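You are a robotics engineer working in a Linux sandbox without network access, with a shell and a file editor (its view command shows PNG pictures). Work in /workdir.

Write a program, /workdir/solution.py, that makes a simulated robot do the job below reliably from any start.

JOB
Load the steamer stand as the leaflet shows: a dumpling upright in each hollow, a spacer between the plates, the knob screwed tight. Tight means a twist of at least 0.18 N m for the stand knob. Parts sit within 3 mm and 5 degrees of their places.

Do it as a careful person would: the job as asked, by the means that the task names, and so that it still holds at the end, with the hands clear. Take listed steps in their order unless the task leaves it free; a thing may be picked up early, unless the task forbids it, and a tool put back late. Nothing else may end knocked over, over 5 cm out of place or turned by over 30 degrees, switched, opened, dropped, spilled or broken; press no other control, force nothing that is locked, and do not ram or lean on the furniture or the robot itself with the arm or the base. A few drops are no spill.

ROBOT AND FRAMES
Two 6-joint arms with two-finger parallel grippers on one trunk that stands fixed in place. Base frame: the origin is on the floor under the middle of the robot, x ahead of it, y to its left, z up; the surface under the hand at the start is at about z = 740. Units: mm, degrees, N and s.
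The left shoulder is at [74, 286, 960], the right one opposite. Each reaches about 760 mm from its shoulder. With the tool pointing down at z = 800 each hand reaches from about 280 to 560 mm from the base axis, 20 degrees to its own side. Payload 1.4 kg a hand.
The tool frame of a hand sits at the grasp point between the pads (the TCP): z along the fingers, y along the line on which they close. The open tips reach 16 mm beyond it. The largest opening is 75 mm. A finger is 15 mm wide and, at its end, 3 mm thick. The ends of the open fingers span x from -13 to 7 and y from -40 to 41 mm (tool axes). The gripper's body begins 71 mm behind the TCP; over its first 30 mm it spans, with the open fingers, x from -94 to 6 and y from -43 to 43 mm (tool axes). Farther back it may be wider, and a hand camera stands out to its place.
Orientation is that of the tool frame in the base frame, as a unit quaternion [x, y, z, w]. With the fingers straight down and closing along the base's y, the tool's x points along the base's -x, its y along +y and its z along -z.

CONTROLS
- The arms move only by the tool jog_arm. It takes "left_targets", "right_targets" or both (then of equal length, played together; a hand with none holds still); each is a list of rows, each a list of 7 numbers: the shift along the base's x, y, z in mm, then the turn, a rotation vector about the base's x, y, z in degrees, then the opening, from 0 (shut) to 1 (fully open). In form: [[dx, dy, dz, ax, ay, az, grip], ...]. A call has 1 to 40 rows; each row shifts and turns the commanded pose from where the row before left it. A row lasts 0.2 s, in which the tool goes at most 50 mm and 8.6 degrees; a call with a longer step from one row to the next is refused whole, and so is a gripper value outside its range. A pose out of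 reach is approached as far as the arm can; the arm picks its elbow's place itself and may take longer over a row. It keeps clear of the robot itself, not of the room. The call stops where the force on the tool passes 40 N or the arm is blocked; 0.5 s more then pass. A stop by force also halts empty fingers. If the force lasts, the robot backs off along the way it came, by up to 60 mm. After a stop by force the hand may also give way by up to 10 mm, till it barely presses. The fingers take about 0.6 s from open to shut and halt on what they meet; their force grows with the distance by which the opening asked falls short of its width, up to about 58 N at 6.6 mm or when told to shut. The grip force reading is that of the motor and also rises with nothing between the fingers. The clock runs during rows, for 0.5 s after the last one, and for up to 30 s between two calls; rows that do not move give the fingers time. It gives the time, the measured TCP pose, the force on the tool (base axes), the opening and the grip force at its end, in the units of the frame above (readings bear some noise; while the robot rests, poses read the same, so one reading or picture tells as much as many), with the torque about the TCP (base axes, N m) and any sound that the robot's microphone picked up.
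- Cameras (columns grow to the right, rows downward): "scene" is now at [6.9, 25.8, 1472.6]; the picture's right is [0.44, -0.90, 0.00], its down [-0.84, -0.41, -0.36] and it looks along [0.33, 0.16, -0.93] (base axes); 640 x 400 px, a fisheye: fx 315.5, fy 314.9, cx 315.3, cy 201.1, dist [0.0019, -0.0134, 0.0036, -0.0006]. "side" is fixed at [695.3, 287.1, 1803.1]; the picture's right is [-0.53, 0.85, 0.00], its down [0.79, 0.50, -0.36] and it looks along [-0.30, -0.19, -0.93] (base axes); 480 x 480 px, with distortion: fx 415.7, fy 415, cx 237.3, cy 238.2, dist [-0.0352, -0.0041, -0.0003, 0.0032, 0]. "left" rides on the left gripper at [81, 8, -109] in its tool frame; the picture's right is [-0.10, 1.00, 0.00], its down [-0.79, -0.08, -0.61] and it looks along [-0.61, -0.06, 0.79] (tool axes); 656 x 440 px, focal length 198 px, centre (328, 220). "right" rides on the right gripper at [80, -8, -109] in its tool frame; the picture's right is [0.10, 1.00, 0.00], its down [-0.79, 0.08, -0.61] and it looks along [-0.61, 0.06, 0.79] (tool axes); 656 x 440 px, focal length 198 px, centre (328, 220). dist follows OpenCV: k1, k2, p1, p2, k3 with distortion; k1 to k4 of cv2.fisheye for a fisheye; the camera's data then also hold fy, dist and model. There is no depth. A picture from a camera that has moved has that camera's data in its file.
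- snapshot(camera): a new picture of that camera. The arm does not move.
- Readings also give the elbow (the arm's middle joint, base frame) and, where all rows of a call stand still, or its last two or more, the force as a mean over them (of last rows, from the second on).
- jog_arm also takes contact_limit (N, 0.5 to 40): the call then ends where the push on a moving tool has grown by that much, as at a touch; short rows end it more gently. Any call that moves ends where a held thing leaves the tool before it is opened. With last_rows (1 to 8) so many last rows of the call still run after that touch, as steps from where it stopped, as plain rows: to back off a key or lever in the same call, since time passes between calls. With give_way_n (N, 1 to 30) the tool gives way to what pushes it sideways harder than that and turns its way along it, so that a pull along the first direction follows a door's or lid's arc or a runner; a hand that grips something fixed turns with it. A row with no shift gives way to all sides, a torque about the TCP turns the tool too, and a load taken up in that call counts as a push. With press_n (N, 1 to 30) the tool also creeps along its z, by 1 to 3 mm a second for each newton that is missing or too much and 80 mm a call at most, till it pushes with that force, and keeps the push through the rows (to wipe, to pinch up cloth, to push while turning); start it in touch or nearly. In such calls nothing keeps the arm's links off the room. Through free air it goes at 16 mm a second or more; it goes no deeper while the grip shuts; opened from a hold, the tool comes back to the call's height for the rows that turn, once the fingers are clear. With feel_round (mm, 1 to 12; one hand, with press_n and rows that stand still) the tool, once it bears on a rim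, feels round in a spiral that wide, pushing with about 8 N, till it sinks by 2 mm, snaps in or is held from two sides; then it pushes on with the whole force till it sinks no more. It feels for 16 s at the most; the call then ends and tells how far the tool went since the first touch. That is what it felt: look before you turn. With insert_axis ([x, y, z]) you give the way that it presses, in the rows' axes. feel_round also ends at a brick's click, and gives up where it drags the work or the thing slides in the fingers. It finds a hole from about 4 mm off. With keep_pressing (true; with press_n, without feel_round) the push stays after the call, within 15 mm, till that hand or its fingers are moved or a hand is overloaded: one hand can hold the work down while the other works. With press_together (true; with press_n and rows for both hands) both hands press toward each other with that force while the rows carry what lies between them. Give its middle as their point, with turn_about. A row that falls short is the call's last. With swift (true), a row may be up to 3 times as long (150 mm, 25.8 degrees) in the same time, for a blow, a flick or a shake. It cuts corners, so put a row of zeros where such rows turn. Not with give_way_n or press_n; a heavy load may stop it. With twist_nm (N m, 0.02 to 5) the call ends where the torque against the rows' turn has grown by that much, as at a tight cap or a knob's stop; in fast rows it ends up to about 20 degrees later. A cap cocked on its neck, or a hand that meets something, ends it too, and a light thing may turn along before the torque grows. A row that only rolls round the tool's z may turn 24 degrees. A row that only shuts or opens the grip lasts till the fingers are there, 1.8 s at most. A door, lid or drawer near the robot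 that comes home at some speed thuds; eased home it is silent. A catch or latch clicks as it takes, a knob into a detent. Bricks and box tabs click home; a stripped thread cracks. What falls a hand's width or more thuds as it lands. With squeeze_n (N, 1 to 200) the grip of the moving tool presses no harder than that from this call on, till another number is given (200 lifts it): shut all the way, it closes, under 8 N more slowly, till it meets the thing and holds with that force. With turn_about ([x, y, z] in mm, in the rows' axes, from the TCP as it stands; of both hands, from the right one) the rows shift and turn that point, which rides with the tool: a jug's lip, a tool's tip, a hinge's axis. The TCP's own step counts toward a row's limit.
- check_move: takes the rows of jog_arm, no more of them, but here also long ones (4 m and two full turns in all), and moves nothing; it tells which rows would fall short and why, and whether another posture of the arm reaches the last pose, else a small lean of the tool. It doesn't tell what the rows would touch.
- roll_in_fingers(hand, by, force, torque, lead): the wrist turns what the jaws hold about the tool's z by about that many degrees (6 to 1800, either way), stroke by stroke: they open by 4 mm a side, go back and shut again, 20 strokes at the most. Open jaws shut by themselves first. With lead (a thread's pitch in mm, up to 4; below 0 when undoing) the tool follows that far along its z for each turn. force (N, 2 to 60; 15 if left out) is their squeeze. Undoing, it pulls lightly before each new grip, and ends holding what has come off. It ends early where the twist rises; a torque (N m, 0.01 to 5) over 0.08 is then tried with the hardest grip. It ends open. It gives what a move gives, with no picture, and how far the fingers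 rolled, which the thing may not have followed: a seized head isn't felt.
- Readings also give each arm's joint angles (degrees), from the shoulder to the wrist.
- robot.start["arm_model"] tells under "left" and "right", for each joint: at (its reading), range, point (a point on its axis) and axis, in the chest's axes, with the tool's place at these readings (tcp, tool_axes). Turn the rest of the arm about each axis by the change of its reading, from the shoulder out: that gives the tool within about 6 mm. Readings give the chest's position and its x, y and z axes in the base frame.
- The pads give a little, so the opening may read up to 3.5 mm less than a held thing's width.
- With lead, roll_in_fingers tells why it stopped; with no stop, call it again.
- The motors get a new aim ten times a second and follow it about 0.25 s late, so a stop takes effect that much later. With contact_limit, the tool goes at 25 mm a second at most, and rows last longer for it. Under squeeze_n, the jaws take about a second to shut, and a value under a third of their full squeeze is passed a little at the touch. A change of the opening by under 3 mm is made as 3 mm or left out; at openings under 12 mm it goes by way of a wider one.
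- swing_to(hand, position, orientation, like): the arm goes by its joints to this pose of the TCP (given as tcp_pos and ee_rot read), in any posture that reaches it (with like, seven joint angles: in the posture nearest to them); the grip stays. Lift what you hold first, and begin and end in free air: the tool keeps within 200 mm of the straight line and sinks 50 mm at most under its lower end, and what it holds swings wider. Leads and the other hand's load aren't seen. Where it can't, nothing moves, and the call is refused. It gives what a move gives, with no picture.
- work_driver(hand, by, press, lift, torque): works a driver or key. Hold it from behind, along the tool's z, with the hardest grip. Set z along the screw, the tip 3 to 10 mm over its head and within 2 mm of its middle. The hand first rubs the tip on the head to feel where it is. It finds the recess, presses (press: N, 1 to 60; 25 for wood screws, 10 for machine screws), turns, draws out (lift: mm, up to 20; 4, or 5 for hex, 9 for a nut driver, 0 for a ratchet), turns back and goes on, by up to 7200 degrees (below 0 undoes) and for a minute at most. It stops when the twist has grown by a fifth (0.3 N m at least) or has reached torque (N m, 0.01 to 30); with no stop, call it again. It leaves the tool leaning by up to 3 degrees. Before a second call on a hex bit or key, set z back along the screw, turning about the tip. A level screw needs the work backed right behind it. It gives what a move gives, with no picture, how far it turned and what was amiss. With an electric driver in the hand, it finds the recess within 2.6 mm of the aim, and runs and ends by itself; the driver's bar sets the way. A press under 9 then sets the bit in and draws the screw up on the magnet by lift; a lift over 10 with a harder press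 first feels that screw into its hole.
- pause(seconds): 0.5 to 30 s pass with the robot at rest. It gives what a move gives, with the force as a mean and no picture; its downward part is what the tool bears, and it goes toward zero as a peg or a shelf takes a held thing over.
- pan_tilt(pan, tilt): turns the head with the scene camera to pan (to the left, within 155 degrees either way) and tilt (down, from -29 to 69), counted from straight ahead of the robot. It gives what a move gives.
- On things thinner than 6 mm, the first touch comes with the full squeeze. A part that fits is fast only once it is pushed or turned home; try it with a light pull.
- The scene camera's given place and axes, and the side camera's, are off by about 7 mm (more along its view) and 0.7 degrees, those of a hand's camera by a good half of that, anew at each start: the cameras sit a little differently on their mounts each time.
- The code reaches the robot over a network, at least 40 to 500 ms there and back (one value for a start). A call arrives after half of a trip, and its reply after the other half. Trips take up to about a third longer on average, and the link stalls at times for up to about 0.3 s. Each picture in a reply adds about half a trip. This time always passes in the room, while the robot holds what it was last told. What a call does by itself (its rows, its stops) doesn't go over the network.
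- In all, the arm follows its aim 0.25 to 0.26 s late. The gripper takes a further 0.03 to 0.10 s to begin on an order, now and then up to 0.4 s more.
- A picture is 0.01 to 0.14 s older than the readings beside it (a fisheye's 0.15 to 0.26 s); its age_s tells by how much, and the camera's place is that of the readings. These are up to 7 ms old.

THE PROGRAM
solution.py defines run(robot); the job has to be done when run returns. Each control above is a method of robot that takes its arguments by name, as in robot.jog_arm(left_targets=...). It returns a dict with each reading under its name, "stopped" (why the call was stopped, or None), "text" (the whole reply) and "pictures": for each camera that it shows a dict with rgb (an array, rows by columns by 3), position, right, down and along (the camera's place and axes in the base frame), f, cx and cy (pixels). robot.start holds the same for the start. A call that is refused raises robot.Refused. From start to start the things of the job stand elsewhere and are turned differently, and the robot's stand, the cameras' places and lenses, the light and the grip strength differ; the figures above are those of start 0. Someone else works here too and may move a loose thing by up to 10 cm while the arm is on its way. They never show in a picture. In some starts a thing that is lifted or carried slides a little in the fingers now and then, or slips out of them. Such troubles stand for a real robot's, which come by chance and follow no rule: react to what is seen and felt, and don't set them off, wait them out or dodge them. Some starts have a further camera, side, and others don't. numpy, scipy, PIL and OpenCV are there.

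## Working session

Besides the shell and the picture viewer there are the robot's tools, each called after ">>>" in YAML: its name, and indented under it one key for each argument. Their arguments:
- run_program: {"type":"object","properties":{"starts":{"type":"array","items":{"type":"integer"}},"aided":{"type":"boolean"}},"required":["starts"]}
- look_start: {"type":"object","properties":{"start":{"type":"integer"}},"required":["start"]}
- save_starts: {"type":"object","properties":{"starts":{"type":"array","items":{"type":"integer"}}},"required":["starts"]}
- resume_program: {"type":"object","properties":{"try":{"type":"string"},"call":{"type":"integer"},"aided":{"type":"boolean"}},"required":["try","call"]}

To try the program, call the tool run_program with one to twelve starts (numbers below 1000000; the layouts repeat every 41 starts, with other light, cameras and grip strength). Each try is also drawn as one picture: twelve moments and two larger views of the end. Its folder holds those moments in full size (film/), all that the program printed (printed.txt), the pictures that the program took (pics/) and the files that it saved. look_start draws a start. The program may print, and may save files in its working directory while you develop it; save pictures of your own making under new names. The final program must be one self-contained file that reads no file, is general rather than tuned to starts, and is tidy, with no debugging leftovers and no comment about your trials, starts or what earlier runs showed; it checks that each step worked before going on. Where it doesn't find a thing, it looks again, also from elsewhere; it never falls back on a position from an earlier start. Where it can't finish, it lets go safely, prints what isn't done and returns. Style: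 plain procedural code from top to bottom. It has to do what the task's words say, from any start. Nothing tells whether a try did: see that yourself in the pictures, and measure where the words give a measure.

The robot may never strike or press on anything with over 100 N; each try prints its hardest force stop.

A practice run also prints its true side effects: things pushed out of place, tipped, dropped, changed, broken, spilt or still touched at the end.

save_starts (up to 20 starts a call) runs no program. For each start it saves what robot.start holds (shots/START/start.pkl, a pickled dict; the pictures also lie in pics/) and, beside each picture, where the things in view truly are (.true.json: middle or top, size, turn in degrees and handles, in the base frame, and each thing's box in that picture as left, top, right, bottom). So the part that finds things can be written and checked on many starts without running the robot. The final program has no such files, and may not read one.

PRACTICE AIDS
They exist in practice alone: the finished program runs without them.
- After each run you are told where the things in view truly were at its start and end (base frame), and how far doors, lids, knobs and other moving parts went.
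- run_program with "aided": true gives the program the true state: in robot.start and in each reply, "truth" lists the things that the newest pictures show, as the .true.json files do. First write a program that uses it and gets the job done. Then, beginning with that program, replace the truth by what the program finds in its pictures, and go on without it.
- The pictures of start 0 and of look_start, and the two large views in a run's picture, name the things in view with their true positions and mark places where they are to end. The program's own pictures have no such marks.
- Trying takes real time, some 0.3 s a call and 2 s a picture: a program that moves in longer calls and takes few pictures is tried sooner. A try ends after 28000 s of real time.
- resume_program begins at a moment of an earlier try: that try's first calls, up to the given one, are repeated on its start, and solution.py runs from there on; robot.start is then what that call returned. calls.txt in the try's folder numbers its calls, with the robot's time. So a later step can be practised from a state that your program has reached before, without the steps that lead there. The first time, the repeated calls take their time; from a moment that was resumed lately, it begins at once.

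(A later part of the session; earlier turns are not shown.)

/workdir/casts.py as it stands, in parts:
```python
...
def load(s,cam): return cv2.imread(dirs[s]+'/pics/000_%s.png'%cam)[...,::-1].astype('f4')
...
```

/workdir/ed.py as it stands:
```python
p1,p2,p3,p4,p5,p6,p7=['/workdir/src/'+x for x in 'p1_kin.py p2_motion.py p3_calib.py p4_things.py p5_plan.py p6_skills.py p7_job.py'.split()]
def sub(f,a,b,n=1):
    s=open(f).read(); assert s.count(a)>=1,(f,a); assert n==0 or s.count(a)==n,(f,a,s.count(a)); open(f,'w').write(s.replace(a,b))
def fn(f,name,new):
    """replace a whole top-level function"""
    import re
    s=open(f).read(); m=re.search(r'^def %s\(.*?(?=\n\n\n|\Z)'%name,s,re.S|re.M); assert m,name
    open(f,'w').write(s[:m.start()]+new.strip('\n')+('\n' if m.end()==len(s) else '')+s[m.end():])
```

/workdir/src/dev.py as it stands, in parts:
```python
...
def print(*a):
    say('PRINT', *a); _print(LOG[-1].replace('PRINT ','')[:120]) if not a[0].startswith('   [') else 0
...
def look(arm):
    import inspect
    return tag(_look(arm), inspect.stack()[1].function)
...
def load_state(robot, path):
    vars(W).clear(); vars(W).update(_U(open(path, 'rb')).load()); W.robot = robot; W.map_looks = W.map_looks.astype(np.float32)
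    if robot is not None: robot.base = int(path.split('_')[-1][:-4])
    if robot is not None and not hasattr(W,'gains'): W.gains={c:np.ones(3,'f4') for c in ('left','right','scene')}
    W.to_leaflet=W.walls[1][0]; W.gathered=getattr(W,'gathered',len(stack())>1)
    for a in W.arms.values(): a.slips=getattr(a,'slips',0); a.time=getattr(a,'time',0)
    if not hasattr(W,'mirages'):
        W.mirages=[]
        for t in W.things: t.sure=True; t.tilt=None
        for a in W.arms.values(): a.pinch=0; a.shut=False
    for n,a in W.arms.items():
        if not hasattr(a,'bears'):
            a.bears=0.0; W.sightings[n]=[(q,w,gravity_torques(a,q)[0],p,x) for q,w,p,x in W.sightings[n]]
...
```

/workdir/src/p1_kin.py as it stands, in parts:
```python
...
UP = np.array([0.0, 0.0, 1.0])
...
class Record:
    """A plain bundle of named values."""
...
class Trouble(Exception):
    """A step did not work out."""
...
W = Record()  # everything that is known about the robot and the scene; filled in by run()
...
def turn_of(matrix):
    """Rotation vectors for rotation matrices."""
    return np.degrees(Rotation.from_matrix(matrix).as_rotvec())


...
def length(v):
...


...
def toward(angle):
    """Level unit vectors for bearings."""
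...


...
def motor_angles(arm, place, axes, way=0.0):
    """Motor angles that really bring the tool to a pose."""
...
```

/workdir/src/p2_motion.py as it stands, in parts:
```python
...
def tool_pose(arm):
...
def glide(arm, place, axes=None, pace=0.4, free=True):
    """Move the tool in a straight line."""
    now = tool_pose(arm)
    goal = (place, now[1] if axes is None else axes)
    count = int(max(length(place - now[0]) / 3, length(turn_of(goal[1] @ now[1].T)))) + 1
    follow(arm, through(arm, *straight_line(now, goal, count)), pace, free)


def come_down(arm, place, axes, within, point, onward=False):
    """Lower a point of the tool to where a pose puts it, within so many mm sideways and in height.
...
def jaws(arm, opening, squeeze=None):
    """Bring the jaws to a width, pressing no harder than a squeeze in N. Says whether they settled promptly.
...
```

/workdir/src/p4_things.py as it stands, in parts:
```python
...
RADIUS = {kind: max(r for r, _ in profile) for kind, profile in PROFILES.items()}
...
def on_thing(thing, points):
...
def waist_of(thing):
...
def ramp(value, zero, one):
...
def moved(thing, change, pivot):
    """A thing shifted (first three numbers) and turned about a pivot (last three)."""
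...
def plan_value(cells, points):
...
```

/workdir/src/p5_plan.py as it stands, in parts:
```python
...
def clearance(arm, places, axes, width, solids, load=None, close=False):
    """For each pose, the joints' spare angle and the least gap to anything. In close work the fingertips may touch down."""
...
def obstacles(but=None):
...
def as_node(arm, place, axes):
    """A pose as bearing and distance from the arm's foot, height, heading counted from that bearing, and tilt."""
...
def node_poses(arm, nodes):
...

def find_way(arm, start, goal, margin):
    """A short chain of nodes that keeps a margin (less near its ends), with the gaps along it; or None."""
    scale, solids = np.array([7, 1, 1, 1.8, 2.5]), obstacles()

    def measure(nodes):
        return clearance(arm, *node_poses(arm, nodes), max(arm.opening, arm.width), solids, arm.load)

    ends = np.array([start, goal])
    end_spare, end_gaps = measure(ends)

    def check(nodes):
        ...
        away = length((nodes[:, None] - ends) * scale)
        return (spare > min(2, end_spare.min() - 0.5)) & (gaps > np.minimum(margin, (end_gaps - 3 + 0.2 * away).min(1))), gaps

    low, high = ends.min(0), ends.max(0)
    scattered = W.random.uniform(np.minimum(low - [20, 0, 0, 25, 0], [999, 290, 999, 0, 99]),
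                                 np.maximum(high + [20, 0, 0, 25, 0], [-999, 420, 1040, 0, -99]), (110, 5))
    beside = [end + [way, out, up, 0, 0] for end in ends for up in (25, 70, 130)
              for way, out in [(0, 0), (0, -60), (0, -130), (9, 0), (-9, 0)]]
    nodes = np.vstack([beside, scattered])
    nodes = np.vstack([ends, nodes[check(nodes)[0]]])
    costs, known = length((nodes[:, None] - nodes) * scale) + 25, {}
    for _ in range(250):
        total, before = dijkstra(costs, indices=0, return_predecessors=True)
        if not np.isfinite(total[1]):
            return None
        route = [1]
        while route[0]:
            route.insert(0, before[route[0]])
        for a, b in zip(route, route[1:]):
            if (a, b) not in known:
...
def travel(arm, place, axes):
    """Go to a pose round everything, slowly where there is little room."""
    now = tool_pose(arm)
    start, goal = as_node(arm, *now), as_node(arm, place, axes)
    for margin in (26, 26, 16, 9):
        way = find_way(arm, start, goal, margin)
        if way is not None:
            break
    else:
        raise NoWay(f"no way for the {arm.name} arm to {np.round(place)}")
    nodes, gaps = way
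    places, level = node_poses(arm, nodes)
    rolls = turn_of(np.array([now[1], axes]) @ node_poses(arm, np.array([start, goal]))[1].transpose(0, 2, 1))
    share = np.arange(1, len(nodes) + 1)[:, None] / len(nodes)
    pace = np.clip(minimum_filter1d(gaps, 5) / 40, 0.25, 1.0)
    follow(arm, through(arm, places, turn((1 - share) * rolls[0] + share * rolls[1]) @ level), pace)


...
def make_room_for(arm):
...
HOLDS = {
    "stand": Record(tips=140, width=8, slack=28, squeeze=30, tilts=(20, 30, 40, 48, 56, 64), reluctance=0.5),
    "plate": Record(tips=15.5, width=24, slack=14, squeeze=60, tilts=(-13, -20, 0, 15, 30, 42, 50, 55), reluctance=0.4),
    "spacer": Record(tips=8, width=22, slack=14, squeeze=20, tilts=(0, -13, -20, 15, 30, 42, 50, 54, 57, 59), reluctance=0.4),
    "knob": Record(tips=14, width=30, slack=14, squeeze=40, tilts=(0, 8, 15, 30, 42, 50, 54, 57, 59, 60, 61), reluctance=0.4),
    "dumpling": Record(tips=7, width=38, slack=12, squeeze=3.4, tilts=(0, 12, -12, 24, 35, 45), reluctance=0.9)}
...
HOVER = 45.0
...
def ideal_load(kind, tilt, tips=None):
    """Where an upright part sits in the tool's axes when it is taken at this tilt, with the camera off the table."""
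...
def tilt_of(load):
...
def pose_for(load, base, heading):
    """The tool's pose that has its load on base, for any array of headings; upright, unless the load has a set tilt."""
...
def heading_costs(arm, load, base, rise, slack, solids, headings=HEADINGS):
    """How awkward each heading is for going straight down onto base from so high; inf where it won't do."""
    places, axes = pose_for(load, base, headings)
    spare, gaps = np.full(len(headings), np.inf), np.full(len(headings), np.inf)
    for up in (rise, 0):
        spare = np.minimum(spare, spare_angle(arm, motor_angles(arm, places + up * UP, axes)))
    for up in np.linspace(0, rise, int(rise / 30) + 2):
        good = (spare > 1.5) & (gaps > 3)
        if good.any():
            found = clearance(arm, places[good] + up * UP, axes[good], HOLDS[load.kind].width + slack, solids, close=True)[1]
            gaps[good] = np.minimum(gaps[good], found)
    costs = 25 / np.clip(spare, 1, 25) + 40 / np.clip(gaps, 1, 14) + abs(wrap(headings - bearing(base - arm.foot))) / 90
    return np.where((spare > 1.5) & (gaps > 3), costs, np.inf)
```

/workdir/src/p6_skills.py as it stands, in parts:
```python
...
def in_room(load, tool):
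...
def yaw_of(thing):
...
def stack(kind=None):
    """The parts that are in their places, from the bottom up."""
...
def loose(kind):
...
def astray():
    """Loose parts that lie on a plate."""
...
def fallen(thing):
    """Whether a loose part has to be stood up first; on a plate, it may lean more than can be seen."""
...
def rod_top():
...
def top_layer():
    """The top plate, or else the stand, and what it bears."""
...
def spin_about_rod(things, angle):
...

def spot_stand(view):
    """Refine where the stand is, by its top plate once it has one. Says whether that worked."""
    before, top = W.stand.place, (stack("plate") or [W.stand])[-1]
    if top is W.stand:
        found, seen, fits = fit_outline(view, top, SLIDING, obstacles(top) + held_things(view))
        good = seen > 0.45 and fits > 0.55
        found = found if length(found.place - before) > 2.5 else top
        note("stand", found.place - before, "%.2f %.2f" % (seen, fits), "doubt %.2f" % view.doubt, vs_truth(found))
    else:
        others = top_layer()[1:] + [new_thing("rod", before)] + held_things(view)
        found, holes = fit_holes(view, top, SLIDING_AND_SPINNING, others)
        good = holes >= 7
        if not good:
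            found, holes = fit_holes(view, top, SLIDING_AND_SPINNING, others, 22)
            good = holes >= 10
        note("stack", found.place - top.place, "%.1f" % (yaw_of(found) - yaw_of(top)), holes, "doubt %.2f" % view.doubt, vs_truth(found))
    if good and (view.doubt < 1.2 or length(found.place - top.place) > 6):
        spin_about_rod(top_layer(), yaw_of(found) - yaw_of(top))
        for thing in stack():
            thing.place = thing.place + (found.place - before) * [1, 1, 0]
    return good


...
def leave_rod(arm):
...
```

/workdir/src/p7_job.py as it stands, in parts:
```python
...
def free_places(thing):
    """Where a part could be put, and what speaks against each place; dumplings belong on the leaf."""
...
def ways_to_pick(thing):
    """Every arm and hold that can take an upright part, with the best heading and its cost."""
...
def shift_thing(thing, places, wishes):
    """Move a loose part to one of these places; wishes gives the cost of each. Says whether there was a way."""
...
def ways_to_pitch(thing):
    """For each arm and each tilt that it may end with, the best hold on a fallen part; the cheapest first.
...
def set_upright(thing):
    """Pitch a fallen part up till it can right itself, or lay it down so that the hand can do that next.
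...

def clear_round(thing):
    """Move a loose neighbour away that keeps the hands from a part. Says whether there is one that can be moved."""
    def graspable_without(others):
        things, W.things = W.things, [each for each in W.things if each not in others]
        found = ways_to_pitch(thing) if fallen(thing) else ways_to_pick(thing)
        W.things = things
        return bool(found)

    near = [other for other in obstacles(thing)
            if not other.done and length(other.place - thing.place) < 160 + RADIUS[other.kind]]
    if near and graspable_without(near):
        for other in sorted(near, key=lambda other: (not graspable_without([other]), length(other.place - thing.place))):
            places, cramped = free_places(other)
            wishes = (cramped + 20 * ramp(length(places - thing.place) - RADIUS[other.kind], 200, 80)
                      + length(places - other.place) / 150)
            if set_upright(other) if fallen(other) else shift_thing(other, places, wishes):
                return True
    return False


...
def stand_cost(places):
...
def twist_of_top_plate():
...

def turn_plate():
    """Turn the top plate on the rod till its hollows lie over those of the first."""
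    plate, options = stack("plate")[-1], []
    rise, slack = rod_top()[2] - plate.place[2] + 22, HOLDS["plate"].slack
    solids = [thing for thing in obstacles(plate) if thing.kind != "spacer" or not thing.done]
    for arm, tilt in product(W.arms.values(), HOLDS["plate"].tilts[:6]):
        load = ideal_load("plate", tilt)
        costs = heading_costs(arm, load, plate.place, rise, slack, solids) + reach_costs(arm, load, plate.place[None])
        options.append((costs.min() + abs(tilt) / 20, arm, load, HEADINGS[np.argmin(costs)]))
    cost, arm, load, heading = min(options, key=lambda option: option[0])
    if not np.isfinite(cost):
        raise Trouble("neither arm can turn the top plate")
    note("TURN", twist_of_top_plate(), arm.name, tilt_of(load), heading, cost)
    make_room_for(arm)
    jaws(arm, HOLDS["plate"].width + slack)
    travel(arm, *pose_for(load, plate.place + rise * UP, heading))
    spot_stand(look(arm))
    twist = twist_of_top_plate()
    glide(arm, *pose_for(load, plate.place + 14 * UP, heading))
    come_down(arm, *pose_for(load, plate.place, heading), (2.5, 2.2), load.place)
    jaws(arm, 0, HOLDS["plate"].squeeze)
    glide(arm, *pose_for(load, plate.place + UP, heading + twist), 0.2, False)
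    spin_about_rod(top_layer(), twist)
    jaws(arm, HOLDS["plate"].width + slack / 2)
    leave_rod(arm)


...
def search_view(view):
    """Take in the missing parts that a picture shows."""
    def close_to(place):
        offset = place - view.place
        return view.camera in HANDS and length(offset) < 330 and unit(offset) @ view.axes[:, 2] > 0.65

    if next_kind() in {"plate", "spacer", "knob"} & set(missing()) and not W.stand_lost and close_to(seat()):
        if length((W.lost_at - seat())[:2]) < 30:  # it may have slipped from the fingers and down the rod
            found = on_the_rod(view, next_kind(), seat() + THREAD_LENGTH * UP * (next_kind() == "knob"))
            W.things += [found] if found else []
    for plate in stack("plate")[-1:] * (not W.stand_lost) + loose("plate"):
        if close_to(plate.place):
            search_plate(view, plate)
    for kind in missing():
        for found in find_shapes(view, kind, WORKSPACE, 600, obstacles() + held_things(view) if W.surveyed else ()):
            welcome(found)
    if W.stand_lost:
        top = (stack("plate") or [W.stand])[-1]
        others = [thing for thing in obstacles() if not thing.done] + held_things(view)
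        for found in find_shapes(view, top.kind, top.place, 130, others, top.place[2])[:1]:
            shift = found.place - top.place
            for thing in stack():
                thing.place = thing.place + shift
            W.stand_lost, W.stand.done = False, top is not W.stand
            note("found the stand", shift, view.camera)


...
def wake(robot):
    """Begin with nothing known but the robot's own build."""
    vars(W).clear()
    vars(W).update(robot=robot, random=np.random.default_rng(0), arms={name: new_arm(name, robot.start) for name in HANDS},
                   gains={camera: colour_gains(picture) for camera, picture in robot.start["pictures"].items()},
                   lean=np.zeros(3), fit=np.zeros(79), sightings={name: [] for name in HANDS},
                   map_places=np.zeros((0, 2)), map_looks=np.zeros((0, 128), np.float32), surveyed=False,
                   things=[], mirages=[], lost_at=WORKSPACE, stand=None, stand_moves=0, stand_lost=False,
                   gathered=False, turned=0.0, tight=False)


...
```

```bash
cd /workdir; cat lg.py; python3 lg.py 061_start629 555 612 2>&1 | cut -c1-230 | head -60; grep -n "found knob\|spot knob\|SHIFT\|FETCH knob" runs/061_start629/log.txt | cut -c1-200 | head -20
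```

```text
"""lg.py RUN A B : log lines between two calls"""
import sys,glob,re
for l in open(sorted(glob.glob(f'/workdir/runs/{sys.argv[1]}*'))[0]+'/log.txt'):
    m=re.match(r'\[(\d+) ',l)
    if m and int(sys.argv[2])<=int(m[1])<=int(sys.argv[3]) and (len(sys.argv)<5 or re.search(sys.argv[4],l)): print(re.sub(r'\s+',' ',l).replace('[ ','[')[:170])
[555 1020s] down [-0.62 -0.14 -1.53] [-2.4 -2.6 -1.2] 
[559 1025s] stack [0.09 -0.03 -0.48] -0.0 19 doubt 0.41 T [1.2 -0.4 0.5] tilt 0 
[559 1025s] spot dumpling True (array([418.06, 121.25, 869. ]), array([-0.65, 0.73, 0. ]), 0) 0.93 0.38 0.80 doubt 0.41 T [-65.1 24.7 0. ] tilt 0 
[559 1025s] NESTED [-0.65 0.73 0. ] T [-65.1 24.7 0. ] tilt 0 
[559 1025s] == stack 18 
[559 1025s] UPRIGHT knob [501.18 284.97 753.26] 84 -96 -> [430. 384. 747.64] left pick -256 20.0 0 -40 left 44 -60.0 cost 24.1 13.3 
[564 1044s] spot knob True (array([501.46, 285.95, 753.26]), array([0.27, 0.98, 0. ]), 84) 1.00 0.65 0.00 doubt 0.21 T none 
[566 1048s] down [-0.8 -0.02 -0.86] [-2.6 -0.3 0.4] 
[570 1052s] grip [-0.99 1.03 1.12] 31.3 33.5 
[570 1052s] outline 0.69 0.33 
[570 1052s] in hand knob False [1.27 -5.05] [0. 0. 0.] 31.3 33.5 T none 
[572 1055s] outline 0.56 0.79 
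[572 1055s] in hand knob True [-1.12 -2.97] [0. 0. 0.] 31.3 31.8 T none 
[575 1067s] outline 0.56 0.82 
[575 1067s] in hand knob True [3.9 -3.15] [0. 0. 0.] 31.3 31.8 T none 
[577 1072s] touch [1.58 -0.11 2.85 -0.24 -0.21 -0.11] [-1.5 -1.3 2.1] 
[578 1073s] touch [1.49 -0.1 2.85 -0.14 -0.31 -0.01] [-0.3 -1. 1.6] 
[579 1075s] touch [1.41 -0.02 2.66 0.12 -0.29 -0.12] [-1.4 -2. 4.5] 
[583 1079s] identify knob ['0.05 84 96', '-0.05 84 -84', '-0.09 84 84', '-0.10 84 -96'] -0.17 
[583 1079s] spot knob True (array([425.34, 384.79, 753.26]), array([1.25, -11.89, 13.26]), 84) 1.00 0.39 0.00 doubt 0.18 T none 
[583 1079s] UPRIGHT knob [425.34 384.79 753.26] 84 96 -> [430. 384. 741.72] left pick 96 0.0 -40 35 left 9 10.0 cost 9.1 6.4 
[585 1084s] PRINT Trying again: no way for the left arm to [423. 411. 811.]. 
[585 1084s] == stack 18 
[586 1095s] UPRIGHT knob [425.34 384.79 753.26] 84 96 -> [430. 384. 741.72] left pick 96 0.0 -40 35 left 9 10.0 cost 9.1 6.4 
[588 1098s] PRINT Trying again: no way for the left arm to [423. 411. 811.]. 
[588 1098s] == stack 18 
[589 1110s] UPRIGHT knob [425.34 384.79 753.26] 84 96 -> [430. 384. 741.72] left pick 96 0.0 -40 35 left 9 10.0 cost 9.1 6.4 
[591 1113s] PRINT Trying again: no way for the left arm to [423. 411. 811.]. 
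[591 1113s] == stack 18 
[592 1124s] UPRIGHT knob [425.34 384.79 753.26] 84 96 -> [430. 384. 741.72] left pick 96 0.0 -40 35 left 9 10.0 cost 9.1 6.4 
[594 1127s] PRINT Trying again: no way for the left arm to [423. 411. 811.]. 
[594 1127s] == stack 18 
[595 1139s] UPRIGHT knob [425.34 384.79 753.26] 84 96 -> [430. 384. 741.72] left pick 96 0.0 -40 35 left 9 10.0 cost 9.1 6.4 
[597 1142s] PRINT Trying again: no way for the left arm to [423. 411. 811.]. 
[597 1142s] == stack 18 
[598 1154s] UPRIGHT knob [425.34 384.79 753.26] 84 96 -> [430. 384. 741.72] left pick 96 0.0 -40 35 left 9 10.0 cost 9.1 6.4 
[600 1158s] PRINT Trying again: no way for the left arm to [423. 411. 811.]. 
[600 1158s] == stack 18 
[601 1170s] UPRIGHT knob [425.34 384.79 753.26] 84 96 -> [430. 384. 741.72] left pick 96 0.0 -40 35 left 9 10.0 cost 9.1 6.4 
[603 1174s] PRINT Trying again: no way for the left arm to [423. 411. 811.]. 
[603 1174s] == stack 18 
[604 1186s] UPRIGHT knob [425.34 384.79 753.26] 84 96 -> [430. 384. 741.72] left pick 96 0.0 -40 35 left 9 10.0 cost 9.1 6.4 
[606 1190s] PRINT Trying again: no way for the left arm to [423. 411. 811.]. 
[606 1190s] == stack 18 
[607 1201s] UPRIGHT knob [425.34 384.79 753.26] 84 96 -> [430. 384. 741.72] left pick 96 0.0 -40 35 left 9 10.0 cost 9.1 6.4 
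[609 1205s] PRINT Giving up: no way for the left arm to [423. 411. 811.]. Not done: 1 x knob, tightening the knob. 
7:[43 111s] found knob [643.52 -21.71 740.  ] 0.0 T none
21:[43 111s] SHIFT stand [603.86 183.52 740.  ] -> [398. 168. 740.] left tilt 40 -12.08896696924851 -20.0 cost 18.9
35:[63 146s] SHIFT knob [643.52 -21.71 740.  ] -> [526. 224. 740.] left tilt 50 -28.86915345532274 -10.0 cost 14.0
36:[67 155s] spot knob True (array([644.08, -21.03, 740.  ]), array([0.56, 0.68, 0.  ]), 0) 1.00 1.00 0.00 doubt 0.30 T none
46:[84 182s] found knob [499.12 266.76 740.  ] 0.0 T none
48:[88 189s] spot knob True (array([501.18, 284.97, 753.26]), array([ 2.07, 18.2 , 13.26]), 84) 1.00 0.60 0.00 doubt 0.15 T none
49:[88 189s] SHIFT spacer [698.43  21.71 740.  ] -> [526. 208. 740.] left tilt 54 -23.55204890932688 -10.0 cost 23.3
389:[564 1044s] spot knob True (array([501.46, 285.95, 753.26]), array([0.27, 0.98, 0.  ]), 84) 1.00 0.65 0.00 doubt 0.21 T none
402:[583 1079s] spot knob True (array([425.34, 384.79, 753.26]), array([  1.25, -11.89,  13.26]), 84) 1.00 0.39 0.00 doubt 0.18 T none
```

```bash
cd /workdir; python3 lg.py 061_start633 522 566 2>&1 | cut -c1-260 | head -60; grep -n "found knob\|spot knob\|SHIFT\|FETCH knob" runs/061_start633/log.txt | cut -c1-200 | head -20
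```

```text
[524 992s] stack [0.06 0.03 -0.52] 0.0 17 doubt 0.37 T [2.6 -3.3 0.5] tilt 0 
[524 992s] spot dumpling True (array([379.96, 116.27, 869. ]), array([-0.93, 0.79, 0. ]), 0) 1.00 0.38 0.78 doubt 0.37 T [4. -4.3 -52. ] tilt 0 
[524 992s] NESTED [-0.93 0.79 0. ] T [4. -4.3 -52. ] tilt 0 
[524 992s] == stack 18 
[524 992s] SHIFT knob [595.5 -113.97 740. ] -> [510. 160. 740.] right tilt 50 19.15713269450886 80.0 cost 19.6 
[528 1003s] spot knob True (array([594.56, -115.83, 740. ]), array([-0.94, -1.86, 0. ]), 0) 1.00 0.98 0.00 doubt 0.27 T none 
[530 1008s] down [-0.75 -0.41 0.18] [-1.8 -2.3 0.9] 
[534 1012s] grip [0.12 1.1 -1.45] 29.7 34.8 
[534 1012s] outline 0.52 0.91 
[534 1012s] in hand knob True [1.41 -0.1 ] [0. 0. 0.] 29.7 34.8 T none 
[536 1015s] outline 0.52 1.00 
[536 1015s] in hand knob True [1.26 -0.19] [0. 0. 0.] 29.7 35.1 T none 
[538 1021s] outline 0.53 0.91 
[538 1021s] in hand knob True [1.67 0.14] [0. 0. 0.] 29.7 34.7 T none 
[539 1024s] PRINT [539] stopped in row 5 (right hand): the held thing left the tool; the commanded pose is now the measured one 
[539 1024s] PRINT Trying again: the right arm stopped short: stopped in row 5 (right hand): the held thing left the tool; the commanded pose is now the measured one. 
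[539 1024s] == stack 18 
[543 1027s] found knob [446.65 185.5 740. ] 0.0 T none 
[549 1048s] identify knob [] [] 
[549 1048s] spot knob False False 0.56 0.00 0.00 doubt 0.17 T none 
[553 1053s] identify knob [] [] 
[553 1053s] spot knob False False 0.57 0.00 0.00 doubt 0.16 T none 
[557 1062s] identify knob ['0.00 84 59', '-0.01 84 36', '-0.03 84 144', '-0.03 84 -48'] -0.01 
[557 1062s] spot knob True (array([437.68, 168.15, 753.26]), array([-8.97, -17.34, 13.26]), 84) 0.40 0.50 0.00 doubt 0.16 T none 
[557 1062s] PRINT Trying again: neither arm can take the knob. 
[557 1062s] == stack 18 
[558 1066s] PRINT Trying again: neither arm can take the knob. 
[558 1066s] == stack 18 
[559 1069s] PRINT Trying again: neither arm can take the knob. 
[559 1069s] == stack 18 
[560 1071s] PRINT Trying again: neither arm can take the knob. 
[560 1071s] == stack 18 
[561 1074s] PRINT Trying again: neither arm can take the knob. 
[561 1074s] == stack 18 
[562 1076s] PRINT Trying again: neither arm can take the knob. 
[562 1076s] == stack 18 
[563 1079s] PRINT Trying again: neither arm can take the knob. 
[563 1079s] == stack 18 
[564 1081s] PRINT Giving up: neither arm can take the knob. Not done: 1 x knob, tightening the knob. 
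7:[43 114s] found knob [ 595.5  -113.97  740.  ] 0.0 T none
21:[43 114s] SHIFT stand [492.41 174.5  740.  ] -> [366. 160. 740.] left tilt 20 -16.184324937440426 -20.0 cost 16.0
125:[186 382s] SHIFT spacer [614.57 104.93 740.  ] -> [510. 240. 740.] left tilt 42 -19.378763519877257 -10.0 cost 21.1
360:[524 992s] SHIFT knob [ 595.5  -113.97  740.  ] -> [510. 160. 740.] right tilt 50 19.15713269450886 80.0 cost 19.6
361:[528 1003s] spot knob True (array([ 594.56, -115.83,  740.  ]), array([-0.94, -1.86,  0.  ]), 0) 1.00 0.98 0.00 doubt 0.27 T none
373:[543 1027s] found knob [446.65 185.5  740.  ] 0.0 T none
375:[549 1048s] spot knob False False 0.56 0.00 0.00 doubt 0.17 T none
377:[553 1053s] spot knob False False 0.57 0.00 0.00 doubt 0.16 T none
379:[557 1062s] spot knob True (array([437.68, 168.15, 753.26]), array([ -8.97, -17.34,  13.26]), 84) 0.40 0.50 0.00 doubt 0.16 T none
```

View /workdir/runs/061_start633/film.png

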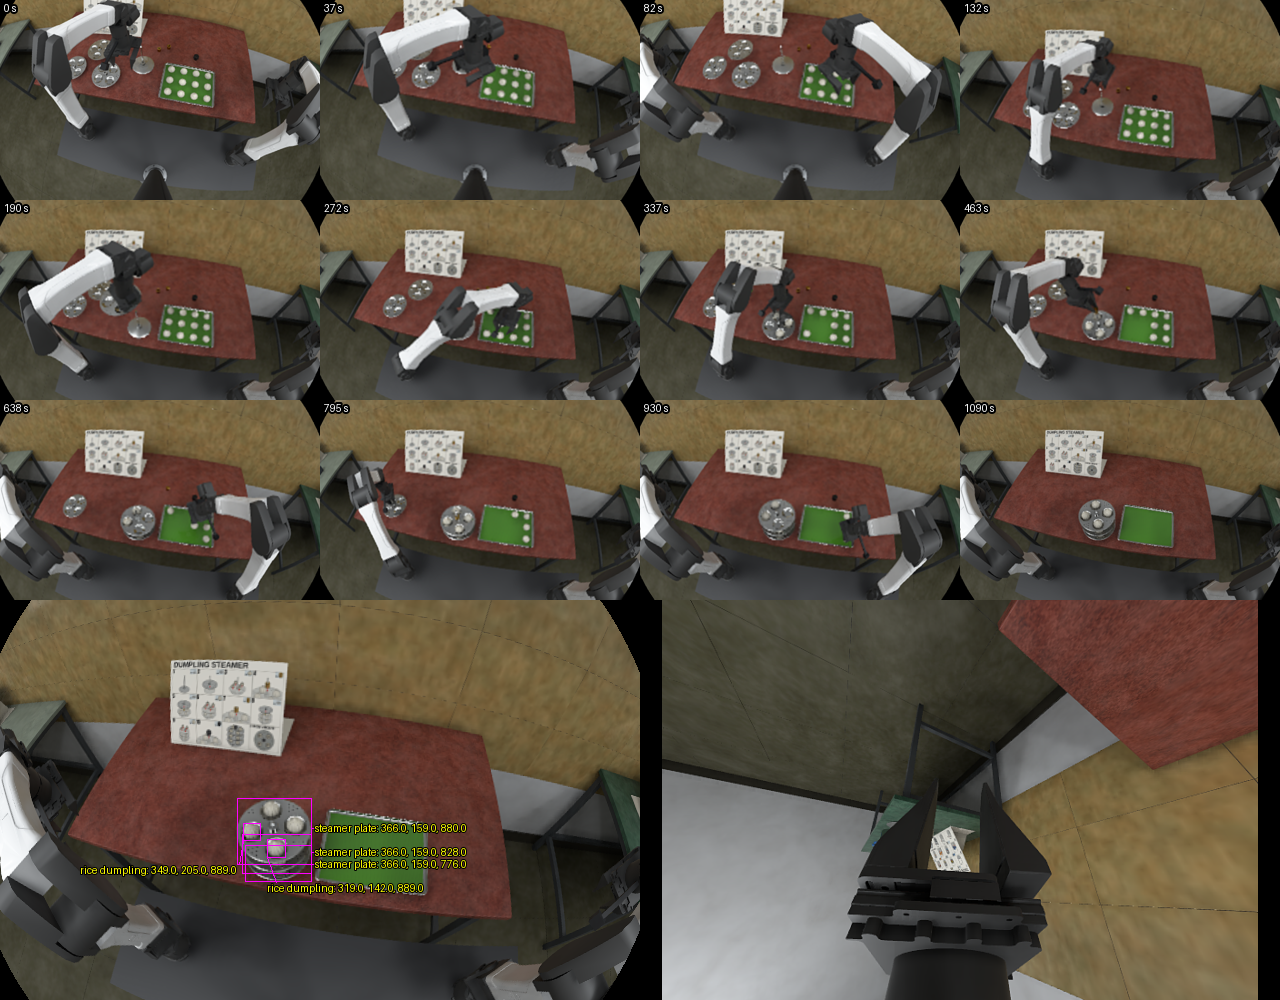

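```bash
cd /workdir; cat vw.py; ls runs/061_start633 runs/061_start633/film runs/061_start629 | head -90 | tr '\n' ' '; cat ex11.py | head -30; cat cl.py
```

```text
import pickle,glob,cv2,numpy as np,sys
exec(''.join(open(f).read() for f in sorted(glob.glob('/workdir/src/p*.py'))))
np.set_printoptions(precision=2,suppress=True,linewidth=170)
W.arms={'left':Record(side=1,foot=np.array([60,300,960.])),'right':Record(side=-1,foot=np.array([60,-300,960.]))}; W.tray=None
def rundir(run): return sorted(glob.glob(f'/workdir/runs/{run}*'))[0]
def shots(run):
    num=lambda f:int(f.split('/')[-1].split('_')[0]); F=sorted(glob.glob(run+'/pics/*.png'),key=num)
    n=sum(len(r.get('pictures') or {}) for k,_,r in pickle.load(open(run+'/calls.pkl','rb'))[1:] if r!='refused')
    return F[len(F)-n:]
def calls(run): return pickle.load(open(rundir(run)+'/calls.pkl','rb'))
def views(run,want=None,only=None):
    out=[]
    run=rundir(run); F=shots(run)
    for d in pickle.load(open(run+'/views.pkl','rb')):
        if want and not want(d['tag']) or only is not None and d['call'] not in only: continue
        v=Record(**d); v.rgb=cv2.imread(F[d['shot']])[...,::-1].astype(np.float32); out.append(v)
    return out
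def bgr(a,gamma=.8): return np.ascontiguousarray((255*(np.clip(np.nan_to_num(a),0,255)/255)**gamma).astype(np.uint8)[...,::-1])
def sheet(ims,cols,name='v/a.png'):
    h=max(i.shape[0] for i in ims); w=max(i.shape[1] for i in ims)
    ims=[np.pad(i,((0,h-i.shape[0]),(0,w-i.shape[1]),(0,0))) for i in ims]; ims+=[ims[0]*0]*(-len(ims)%cols)
    cv2.imwrite(name,np.vstack([np.hstack(ims[i:i+cols]) for i in range(0,len(ims),cols)]))
def crop(v,c,half,k,pts=(),label=None):
    c=np.round(c); t=(np.arange(2*half*k)+.5)/k-half
    s=-1 if v.camera!='scene' else 1
    px=np.dstack(np.meshgrid(c[0]+s*t,c[1]+s*t)).astype('f4')
    im=bgr(cv2.remap(v.rgb,px[...,0],px[...,1],cv2.INTER_CUBIC))
    for n,P in enumerate(pts):
        for p in np.reshape(P,(-1,2)):
            if np.isfinite(p).all(): cv2.circle(im,tuple(np.clip(np.round((s*(p-c)+half)*k-.5),-99,9999).astype(int).tolist()),1,[(0,255,0),(255,128,0),(0,255,255),(255,0,255)][n%4],-1)
    cv2.putText(im,label if label is not None else f'{v.tag} {v.call}',(3,13),0,.45,(255,255,0))
    return im
def side(v,c,half,z0,z1,k,label=None,ticks=10):
    """picture resampled on the vertical plane through c facing the camera; k px per mm"""
    d=unit((np.array([c[0],c[1],0])-v.place)*[1,1,0]); r=np.array([d[1],-d[0],0])
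    u,z=np.meshgrid(np.arange(-half*k,half*k+1)/k,z1-np.arange(0,(z1-z0)*k+1)/k)
    px=project(v,np.array([c[0],c[1],0])+u[...,None]*r+z[...,None]*UP).astype('f4')
    im=bgr(cv2.remap(v.rgb,px[...,0],px[...,1],cv2.INTER_CUBIC))
    for zz in range(int(np.ceil(z0/ticks)*ticks),int(z1)+1,ticks):
        y=int(round((z1-zz)*k)); cv2.line(im,(0,y),(8,y),(0,255,0)); cv2.putText(im,str(zz),(9,y+4),0,.35,(0,255,0))
    for uu in range(-int(half//5*5),int(half)+1,5):
        x=int(round((uu+half)*k)); cv2.line(im,(x,im.shape[0]-1),(x,im.shape[0]-(16 if uu==0 else 9 if uu%10==0 else 5)),(0,255,255))
    cv2.putText(im,label if label is not None else f'{v.tag} {v.call}',(40,13),0,.45,(255,255,0))
    return im
def top(v,c,half,k,label=None,pts=()):
    g=level_grid(c,half,1/k,c[2]); px=project(v,g).astype('f4')
    im=bgr(cv2.remap(v.rgb,px[...,0],px[...,1],cv2.INTER_CUBIC))
    for n,P in enumerate(pts):
        for p in np.reshape(P,(-1,np.shape(P)[-1])):
            cv2.circle(im,(int(round((p[0]-c[0]+half)*k)),int(round((p[1]-c[1]+half)*k))),1,[(0,255,0),(255,128,0),(0,255,255),(255,0,255)][n%4],-1)
    cv2.putText(im,label if label is not None else f'{v.tag} {v.call}',(3,13),0,.45,(255,255,0))
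    return im
def tri(obs):
    A=np.zeros((3,3));b=np.zeros(3)
    for v,px in obs:
        d=rays(v,px); M=np.eye(3)-np.outer(d,d); A+=M; b+=M@v.place
    p=np.linalg.solve(A,b); return p,[project(v,p)-px for v,px in obs]
def plot(pts,title='',w=260,h=300):
    """pts: (x,y,colour index,filled)"""
    im=np.full((h,w,3),255,np.uint8)
    if not len(pts): return im
    P=np.array(pts,float); lo,hi=P[:,:2].min(0),P[:,:2].max(0); pad=(hi-lo)*.06+1e-3; lo-=pad; hi+=pad
    f=lambda x,y:(int(34+(x-lo[0])/(hi[0]-lo[0])*(w-38)),int(h-16-(y-lo[1])/(hi[1]-lo[1])*(h-32)))
    for k in (0,1):
        st=min(s for s in (.01,.02,.05,.1,.2,.5,1,2,5,10,20,50,100,200,500) if (hi[k]-lo[k])/s<(5.5,9)[k])
        for t in np.arange(np.ceil(lo[k]/st)*st,hi[k],st):
            a,b=(f(t,lo[1]),f(t,hi[1])) if k==0 else (f(lo[0],t),f(hi[0],t)); cv2.line(im,a,b,(215,)*3)
            cv2.putText(im,'%g'%round(t,3),(a[0]-10,h-3) if k==0 else (0,a[1]+4),0,.35,(0,0,0))
    for x,y,c,fill in P: cv2.circle(im,f(x,y),3 if fill else 2,[(0,0,255),(255,0,0),(0,150,0),(0,0,0),(200,0,200),(0,160,220)][int(c)%6],-1 if fill else 1)
    cv2.putText(im,title,(40,12),0,.45,(0,0,0)); return im

def show(v,things,half=60,k=3,label=None):
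    P=[project(v,outline(v,t)[0]) for t in things]+[project(v,on_thing(t,STEAM_HOLES)) for t in things if t.kind=='plate']
    return crop(v,project(v,on_thing(things[0],HEIGHT[things[0].kind]/2*UP)),half,k,P,label)
runs/061_start629: calls.pkl calls.txt film film.png log.txt pics printed.txt solution.py state_00_43.pkl state_00_63.pkl state_01_109.pkl state_01_63.pkl state_01_76.pkl state_02_135.pkl state_03_158.pkl state_04_183.pkl state_05_207.pkl state_06_232.pkl state_07_259.pkl state_08_302.pkl state_09_329.pkl state_10_352.pkl state_11_376.pkl state_12_399.pkl state_13_428.pkl state_14_458.pkl state_15_487.pkl state_16_511.pkl state_17_534.pkl state_18_559.pkl state_18_585.pkl state_18_588.pkl state_18_591.pkl state_18_594.pkl state_18_597.pkl state_18_600.pkl state_18_603.pkl state_18_606.pkl views.pkl  runs/061_start633: calls.pkl calls.txt film film.png log.txt pics printed.txt solution.py state_00_43.pkl state_00_65.pkl state_01_65.pkl state_02_94.pkl state_03_117.pkl state_04_140.pkl state_05_163.pkl state_06_186.pkl state_07_236.pkl state_08_268.pkl state_09_291.pkl state_10_322.pkl state_11_346.pkl state_12_371.pkl state_13_399.pkl state_14_429.pkl state_15_452.pkl state_16_475.pkl state_17_501.pkl state_18_524.pkl state_18_539.pkl state_18_557.pkl state_18_558.pkl state_18_559.pkl state_18_560.pkl state_18_561.pkl state_18_562.pkl state_18_563.pkl views.pkl  runs/061_start633/film: 00_0s.png 01_37s.png 02_82s.png 03_132s.png 04_190s.png 05_272s.png 06_337s.png 07_463s.png 08_638s.png def body(robot):
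    load_state(robot,'/workdir/runs/036_start14/state_05_367.pkl')
    arm=W.arms['right']
    for n in range(3):
        try:
            clear_hands(); glide(arm,tool_pose(arm)[0]+10*UP); say('ok',arm.width,arm.pinch,arm.opening); check_load(arm,look(arm))
        except Trouble as e: say(e)
    add_dumpling()
"""cl.py RUN A B : the calls between two numbers"""
import sys,pickle,glob,numpy as np
C=pickle.load(open(sorted(glob.glob(f'/workdir/runs/{sys.argv[1]}*'))[0]+'/calls.pkl','rb'))
for n in range(int(sys.argv[2]),int(sys.argv[3])+1):
    k,kw,r=C[n]
    if r=='refused': print(n,k,'refused');continue
    if k=='snapshot':
        T=[t for t in r.get('truth') or [] if 'dumpling' in t['name']]
        print(n,'snap',kw['camera'],[(np.round(t['centre'],1).tolist(),t.get('tilt')) for t in sorted(T,key=lambda t:np.linalg.norm(np.array(t['centre'])-P))[:1]]);continue
    if k!='jog_arm': print(n,k);continue
    h='left' if 'left_targets' in kw else 'right'; R=np.array(kw[h+'_targets']); P=np.array(r[h+'_tcp_pos'])
    print(n,h[0],len(R),'ask %.1f'%(R[-1,6]*75),kw.get('squeeze_n',''),'d',R[:,:3].sum(0).round(0),'t %.1f'%r['time'],P,'w',r[h+'_width'],'f',r[h+'_finger_force'],(r['stopped'] or '')[:40])
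```

```bash
cd /workdir; cat > dl.py <<'EOF'
import glob
exec(''.join(open(f).read() for f in sorted(glob.glob('/workdir/src/p*.py')))+open('/workdir/src/dev.py').read())
import builtins; print=builtins.print
def note(*a): print(*a)
EOF
cat > w1.py <<'EOF'
exec(open('dl.py').read())
load_state(None,'runs/061_start629/state_18_585.pkl')
k=loose('knob')[0]; arm=W.arms['left']
for w in ways_to_pitch(k)[:8]: print(w.arm.name,w.pick.round(),w.load.tilt,w.last,round(w.left),round(w.cost,1))
w=ways_to_pitch(k)[0]
p,a=pose_for(w.load,k.place,w.pick); p=p+HOVER*UP
print('now',arm.q,as_node(arm,*tool_pose(arm)),'goal',motor_angles(arm,p,a),as_node(arm,p,a),arm.low,arm.high)
print(clearance(arm,np.array([tool_pose(arm)[0],p]),np.array([tool_pose(arm)[1],a]),44,obstacles()))
s,g=as_node(arm,*tool_pose(arm)),as_node(arm,p,a)
N=np.linspace(s,g,15); P,A=node_poses(arm,N); sp,gp=clearance(arm,P,A,44,obstacles())
for n,q,x,y in zip(N,motor_angles(arm,P,A),sp,gp): print(n.round(),q.round(),x.round(),y.round())
EOF
python3 w1.py 2>&1 | tail -32
```

```text
left 96.0 -40 35 9 9.1
left 96.0 -20 50 14 9.2
left -74.0 35 -40 9 10.0
left -64.0 50 -20 14 11.0
left 96.0 -40 20 24 19.1
left -64.0 50 0 34 22.0
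now [  2.76  58.77  71.84  73.57 120.95 -48.9 ] [ 14.09 382.19 814.6  -74.3  -39.84] goal [-36.81  56.63  76.63  69.37  54.4   53.36] [ 17.05 379.23 810.85  78.95 -40.  ] [-148.  -88.    2.  -88.    2. -118.] [173. 118. 175.  88. 178. 118.]
(array([14.44, 18.63]), array([22.15, 27.89]))
[ 14. 382. 815. -74. -40.] [  3.  59.  71.  74. 121. -49.] 14.0 22.0
[ 14. 382. 814. -63. -40.] [  1.  66.  58.  86. 117. -40.] 2.0 30.0
[ 15. 382. 814. -52. -40.] [ -2.  74.  42.  97. 112. -32.] -9.0 0.0
[ 15. 382. 814. -41. -40.] [ -5.  89.  -2. 114. 107. -24.] -26.0 0.0
[ 15. 381. 814. -31. -40.] [ -8.  89. -13. 116. 103. -17.] -28.0 0.0
[ 15. 381. 813. -20. -40.] [-11.  89. -21. 117.  98. -11.] -29.0 0.0
[ 15. 381. 813.  -9. -40.] [-14.  89. -26. 117.  92.  -5.] -31.0 0.0
[ 16. 381. 813.   2. -40.] [-17.  89. -27. 117.  87.   2.] -33.0 0.0
[ 16. 381. 812.  13. -40.] [-20.  89. -24. 117.  82.   8.] -29.0 0.0
[ 16. 380. 812.  24. -40.] [-23.  89. -18. 116.  77.  14.] -28.0 0.0
[ 16. 380. 812.  35. -40.] [-26.  89.  -9. 115.  72.  21.] -27.0 0.0
[ 16. 380. 812.  46. -40.] [-29.  81.  29. 105.  67.  28.] -17.0 0.0
[ 17. 380. 811.  57. -40.] [-32.  71.  49.  92.  63.  35.] -4.0 0.0
[ 17. 379. 811.  68. -40.] [-35.  63.  64.  81.  58.  44.] 7.0 28.0
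[ 17. 379. 811.  79. -40.] [-37.  57.  77.  69.  54.  53.] 19.0 28.0
```

```bash
cd /workdir; cat > e2.py <<'EOF'
from ed import *
sub(p5, '''def find_way(arm, start, goal, margin):
    """A short chain of nodes that keeps a margin (less near its ends), with the gaps along it; or None."""
''', '''def find_way(arm, start, goal, margin, leeway):
    """A short chain of nodes that keeps a margin (less near its ends), with the gaps along it; or None.

    With leeway, the tool may point more nearly down on the way than it does at the ends.
    """
''')
sub(p5, '''    nodes = np.vstack([beside, scattered])
''', '''    nodes = np.vstack([beside, scattered])
    if leeway:
        nodes[:, 4] += (10 - nodes[:, 4]) * np.minimum(W.random.uniform(0, 1.5, len(nodes)), 1)
''')
sub(p5, '''    for margin in (26, 26, 16, 9):
        way = find_way(arm, start, goal, margin)
''', '''    W.last_goal = arm, place, axes
    for margin, leeway in [(26, False), (26, False), (16, False), (20, True), (9, False), (9, True)]:
        way = find_way(arm, start, goal, margin, leeway)
''')
sub(p5, '''    return np.where((spare > 1.5) & (gaps > 3), costs, np.inf)''',
'''    for other, place, tried in W.dead_ends:
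        costs += 8 * (other is arm) * (length(places + rise * UP - place) < 35) * (length(turn_of(axes @ tried.T)) < 25)
    return np.where((spare > 1.5) & (gaps > 3), costs, np.inf)''')
sub(p7, 'gathered=False, turned=0.0, tight=False)', 'last_goal=None, dead_ends=[], gathered=False, turned=0.0, tight=False)')
sub(p7, '''                raise
            print(''', '''                raise
            if in_a_row > 1 and W.last_goal:  # the plans shun a pose that has led to trouble again and again
                W.dead_ends.append(W.last_goal)
            print(''')
sub(p5, '''    now = tool_pose(arm)
    start, goal = as_node(arm, *now), as_node(arm, place, axes)
''', '''    now = tool_pose(arm)
    start, goal = as_node(arm, *now), as_node(arm, place, axes)
''')
fn(p7, 'turn_plate', '''
def turn_plate():
    """Turn the top plate on the rod till its hollows lie over those of the first."""
    way = way_to_hold_top_plate(np.zeros(3))
    if way is None:
        raise Trouble("neither arm can turn the top plate")
    note("TURN", twist_of_top_plate())
    move_top_plate(way, np.zeros(3), twist_of_top_plate)
''')
fn(p7, 'clear_round', '''
def way_to_hold_top_plate(shift):
    """The best arm, hold and heading for moving the top plate by two flats of its hub; or None."""
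    plate, ways = stack("plate")[-1], []
    rise, headings = rod_top()[2] - plate.place[2] + 22, yaw_of(plate) + np.arange(22.5, 360, 45)
    solids = [thing for thing in obstacles(plate) if thing.kind != "spacer" or not thing.done]
    for arm, tilt in product(W.arms.values(), HOLDS["plate"].tilts[:6]):
        load = ideal_load("plate", tilt)
        costs = (heading_costs(arm, load, plate.place, rise, HOLDS["plate"].slack, solids, headings)
                 + heading_costs(arm, load, plate.place + shift, rise, 0, [], headings) + abs(tilt) / 20)
        ways.append(Record(arm=arm, load=load, heading=headings[np.argmin(costs)], rise=rise, cost=costs.min()))
    return min((way for way in ways if np.isfinite(way.cost)), key=lambda way: way.cost, default=None)


def move_top_plate(way, shift, twist):
    """Turn the top plate about the rod, or drag the whole stack along by it."""
    arm, load, plate, hold = way.arm, way.load, stack("plate")[-1], HOLDS["plate"]
    make_room_for(arm)
    jaws(arm, hold.width + hold.slack)
    travel(arm, *pose_for(load, plate.place + way.rise * UP, way.heading))
    spot_stand(look(arm))
    glide(arm, *pose_for(load, plate.place + 14 * UP, way.heading))
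    come_down(arm, *pose_for(load, plate.place, way.heading), (2.5, 2.2), load.place)
    jaws(arm, 0, hold.squeeze)
    before = on_thing(in_room(load, tool_pose(arm)), 0 * UP)
    try:
        glide(arm, *pose_for(load, plate.place + shift + UP * (not shift.any()), way.heading + twist()), 0.15, False)
        spin_about_rod(top_layer(), twist())
    finally:
        note("dragged", in_room(load, tool_pose(arm)).place - before, shift, arm.force, arm.torque)
        shift_stack(in_room(load, tool_pose(arm)).place - before)
    jaws(arm, hold.width + hold.slack / 2)
    leave_rod(arm)


def drag_stack(thing):
    """Drag the stack away from a part that has rolled too near it. Says whether there was a way."""
    shifts = np.array([far * toward(angle) for far in (45, 70, 95) for angle in range(0, 360, 15)])
    paths = W.stand.place + np.linspace(0, 1, 6)[:, None, None] * shifts
    room = plan_value(W.room_on_table, paths) - RADIUS["stand"]
    for other in obstacles():
        gaps = length((paths - waist_of(other))[..., :2]) - RADIUS["plate"] - RADIUS[other.kind]
        room = room if other.done else np.minimum(room, np.where(gaps < gaps[0], gaps, np.inf))
    costs = stand_cost(paths[-1]) + 20 * ramp(length((paths[-1] - waist_of(thing))[:, :2]), 170, 110) + length(shifts) / 100
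    for n in [n for n in np.argsort(costs) if room[1:, n].min() > 8][:4]:
        way = way_to_hold_top_plate(shifts[n])
        if way:
            note("DRAG", shifts[n], way.arm.name, tilt_of(way.load), way.heading, "cost %.1f %.1f" % (costs[n], way.cost))
            thing.sure = False
            move_top_plate(way, shifts[n], lambda: 0)
            review(thing)
            return True
    return False


def clear_round(thing):
    """Move a neighbour away that keeps the hands from a part. Says whether there is one that can be moved."""
    def graspable_without(others):
        things, W.things = W.things, [each for each in W.things if each not in others]
        found = ways_to_pitch(thing) if fallen(thing) else ways_to_pick(thing)
        W.things = things
        return bool(found)

    near = [other for other in obstacles(thing)
            if not other.done and length(other.place - thing.place) < 160 + RADIUS[other.kind]]
    if near and graspable_without(near):
        for other in sorted(near, key=lambda other: (not graspable_without([other]), length(other.place - thing.place))):
            places, cramped = free_places(other)
            wishes = (cramped + 20 * ramp(length(places - thing.place) - RADIUS[other.kind], 200, 80)
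                      + length(places - other.place) / 150)
            if set_upright(other) if fallen(other) else shift_thing(other, places, wishes):
                return True
    beside_stack = stack("plate") and thing not in astray() and length((thing.place - W.stand.place)[:2]) < 170
    return beside_stack and graspable_without(near + stack()) and drag_stack(thing)
''')
sub(p6, '''def spot_stand(view):''', '''def shift_stack(shift):
    for thing in stack():
        thing.place = thing.place + shift * [1, 1, 0]


def spot_stand(view):''')
sub(p6, '''        for thing in stack():
            thing.place = thing.place + (found.place - before) * [1, 1, 0]
''', '''        shift_stack(found.place - before)
''')
sub(p7, '''            shift = found.place - top.place
            for thing in stack():
                thing.place = thing.place + shift
''', '''            note("found the stand", found.place - top.place, view.camera)
            shift_stack(found.place - top.place)
''')
sub(p7, '''            note("found the stand", shift, view.camera)
''', '')
sub('/workdir/src/dev.py', "    W.to_leaflet=W.walls[1][0];", "    W.dead_ends=getattr(W,'dead_ends',[]); W.last_goal=getattr(W,'last_goal',None)\n    W.to_leaflet=W.walls[1][0];")
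EOF
PYTHONPATH=. python3 e2.py 2>&1 | tail -5
cat > w2.py <<'EOF'
exec(open('dl.py').read())
load_state(None,'runs/061_start629/state_18_585.pkl')
k=loose('knob')[0]; arm=W.arms['left']
w=ways_to_pitch(k)[0]
p,a=pose_for(w.load,k.place,w.pick); p=p+HOVER*UP
s,g=as_node(arm,*tool_pose(arm)),as_node(arm,p,a)
print([find_way(arm,s,g,m,True) is not None for m in (20,20,20,20,9,9,9)])
W.dead_ends=[(arm,p,a)]
for w in ways_to_pitch(k)[:3]: print(w.arm.name,w.pick.round(),w.load.tilt,w.last,round(w.left),round(w.cost,1))
load_state(None,'runs/061_start633/state_18_557.pkl')
k=loose('knob')[0]
print(k.place,waist_of(k),W.stand.place, k in astray(), fallen(k))
def move_top_plate(*a): pass
def review(t): pass
print(clear_round(k))
EOF
python3 w2.py 2>&1 | tail
```

```text
[True, True, True, True, True, True, True]
left -74.0 35 -40 9 10.0
left 76.0 -20 50 14 10.5
left -64.0 50 -20 14 11.0
[437.68 168.15 753.26] [448.12 186.24 755.46] [363.4  162.32 740.  ] True True
False
```

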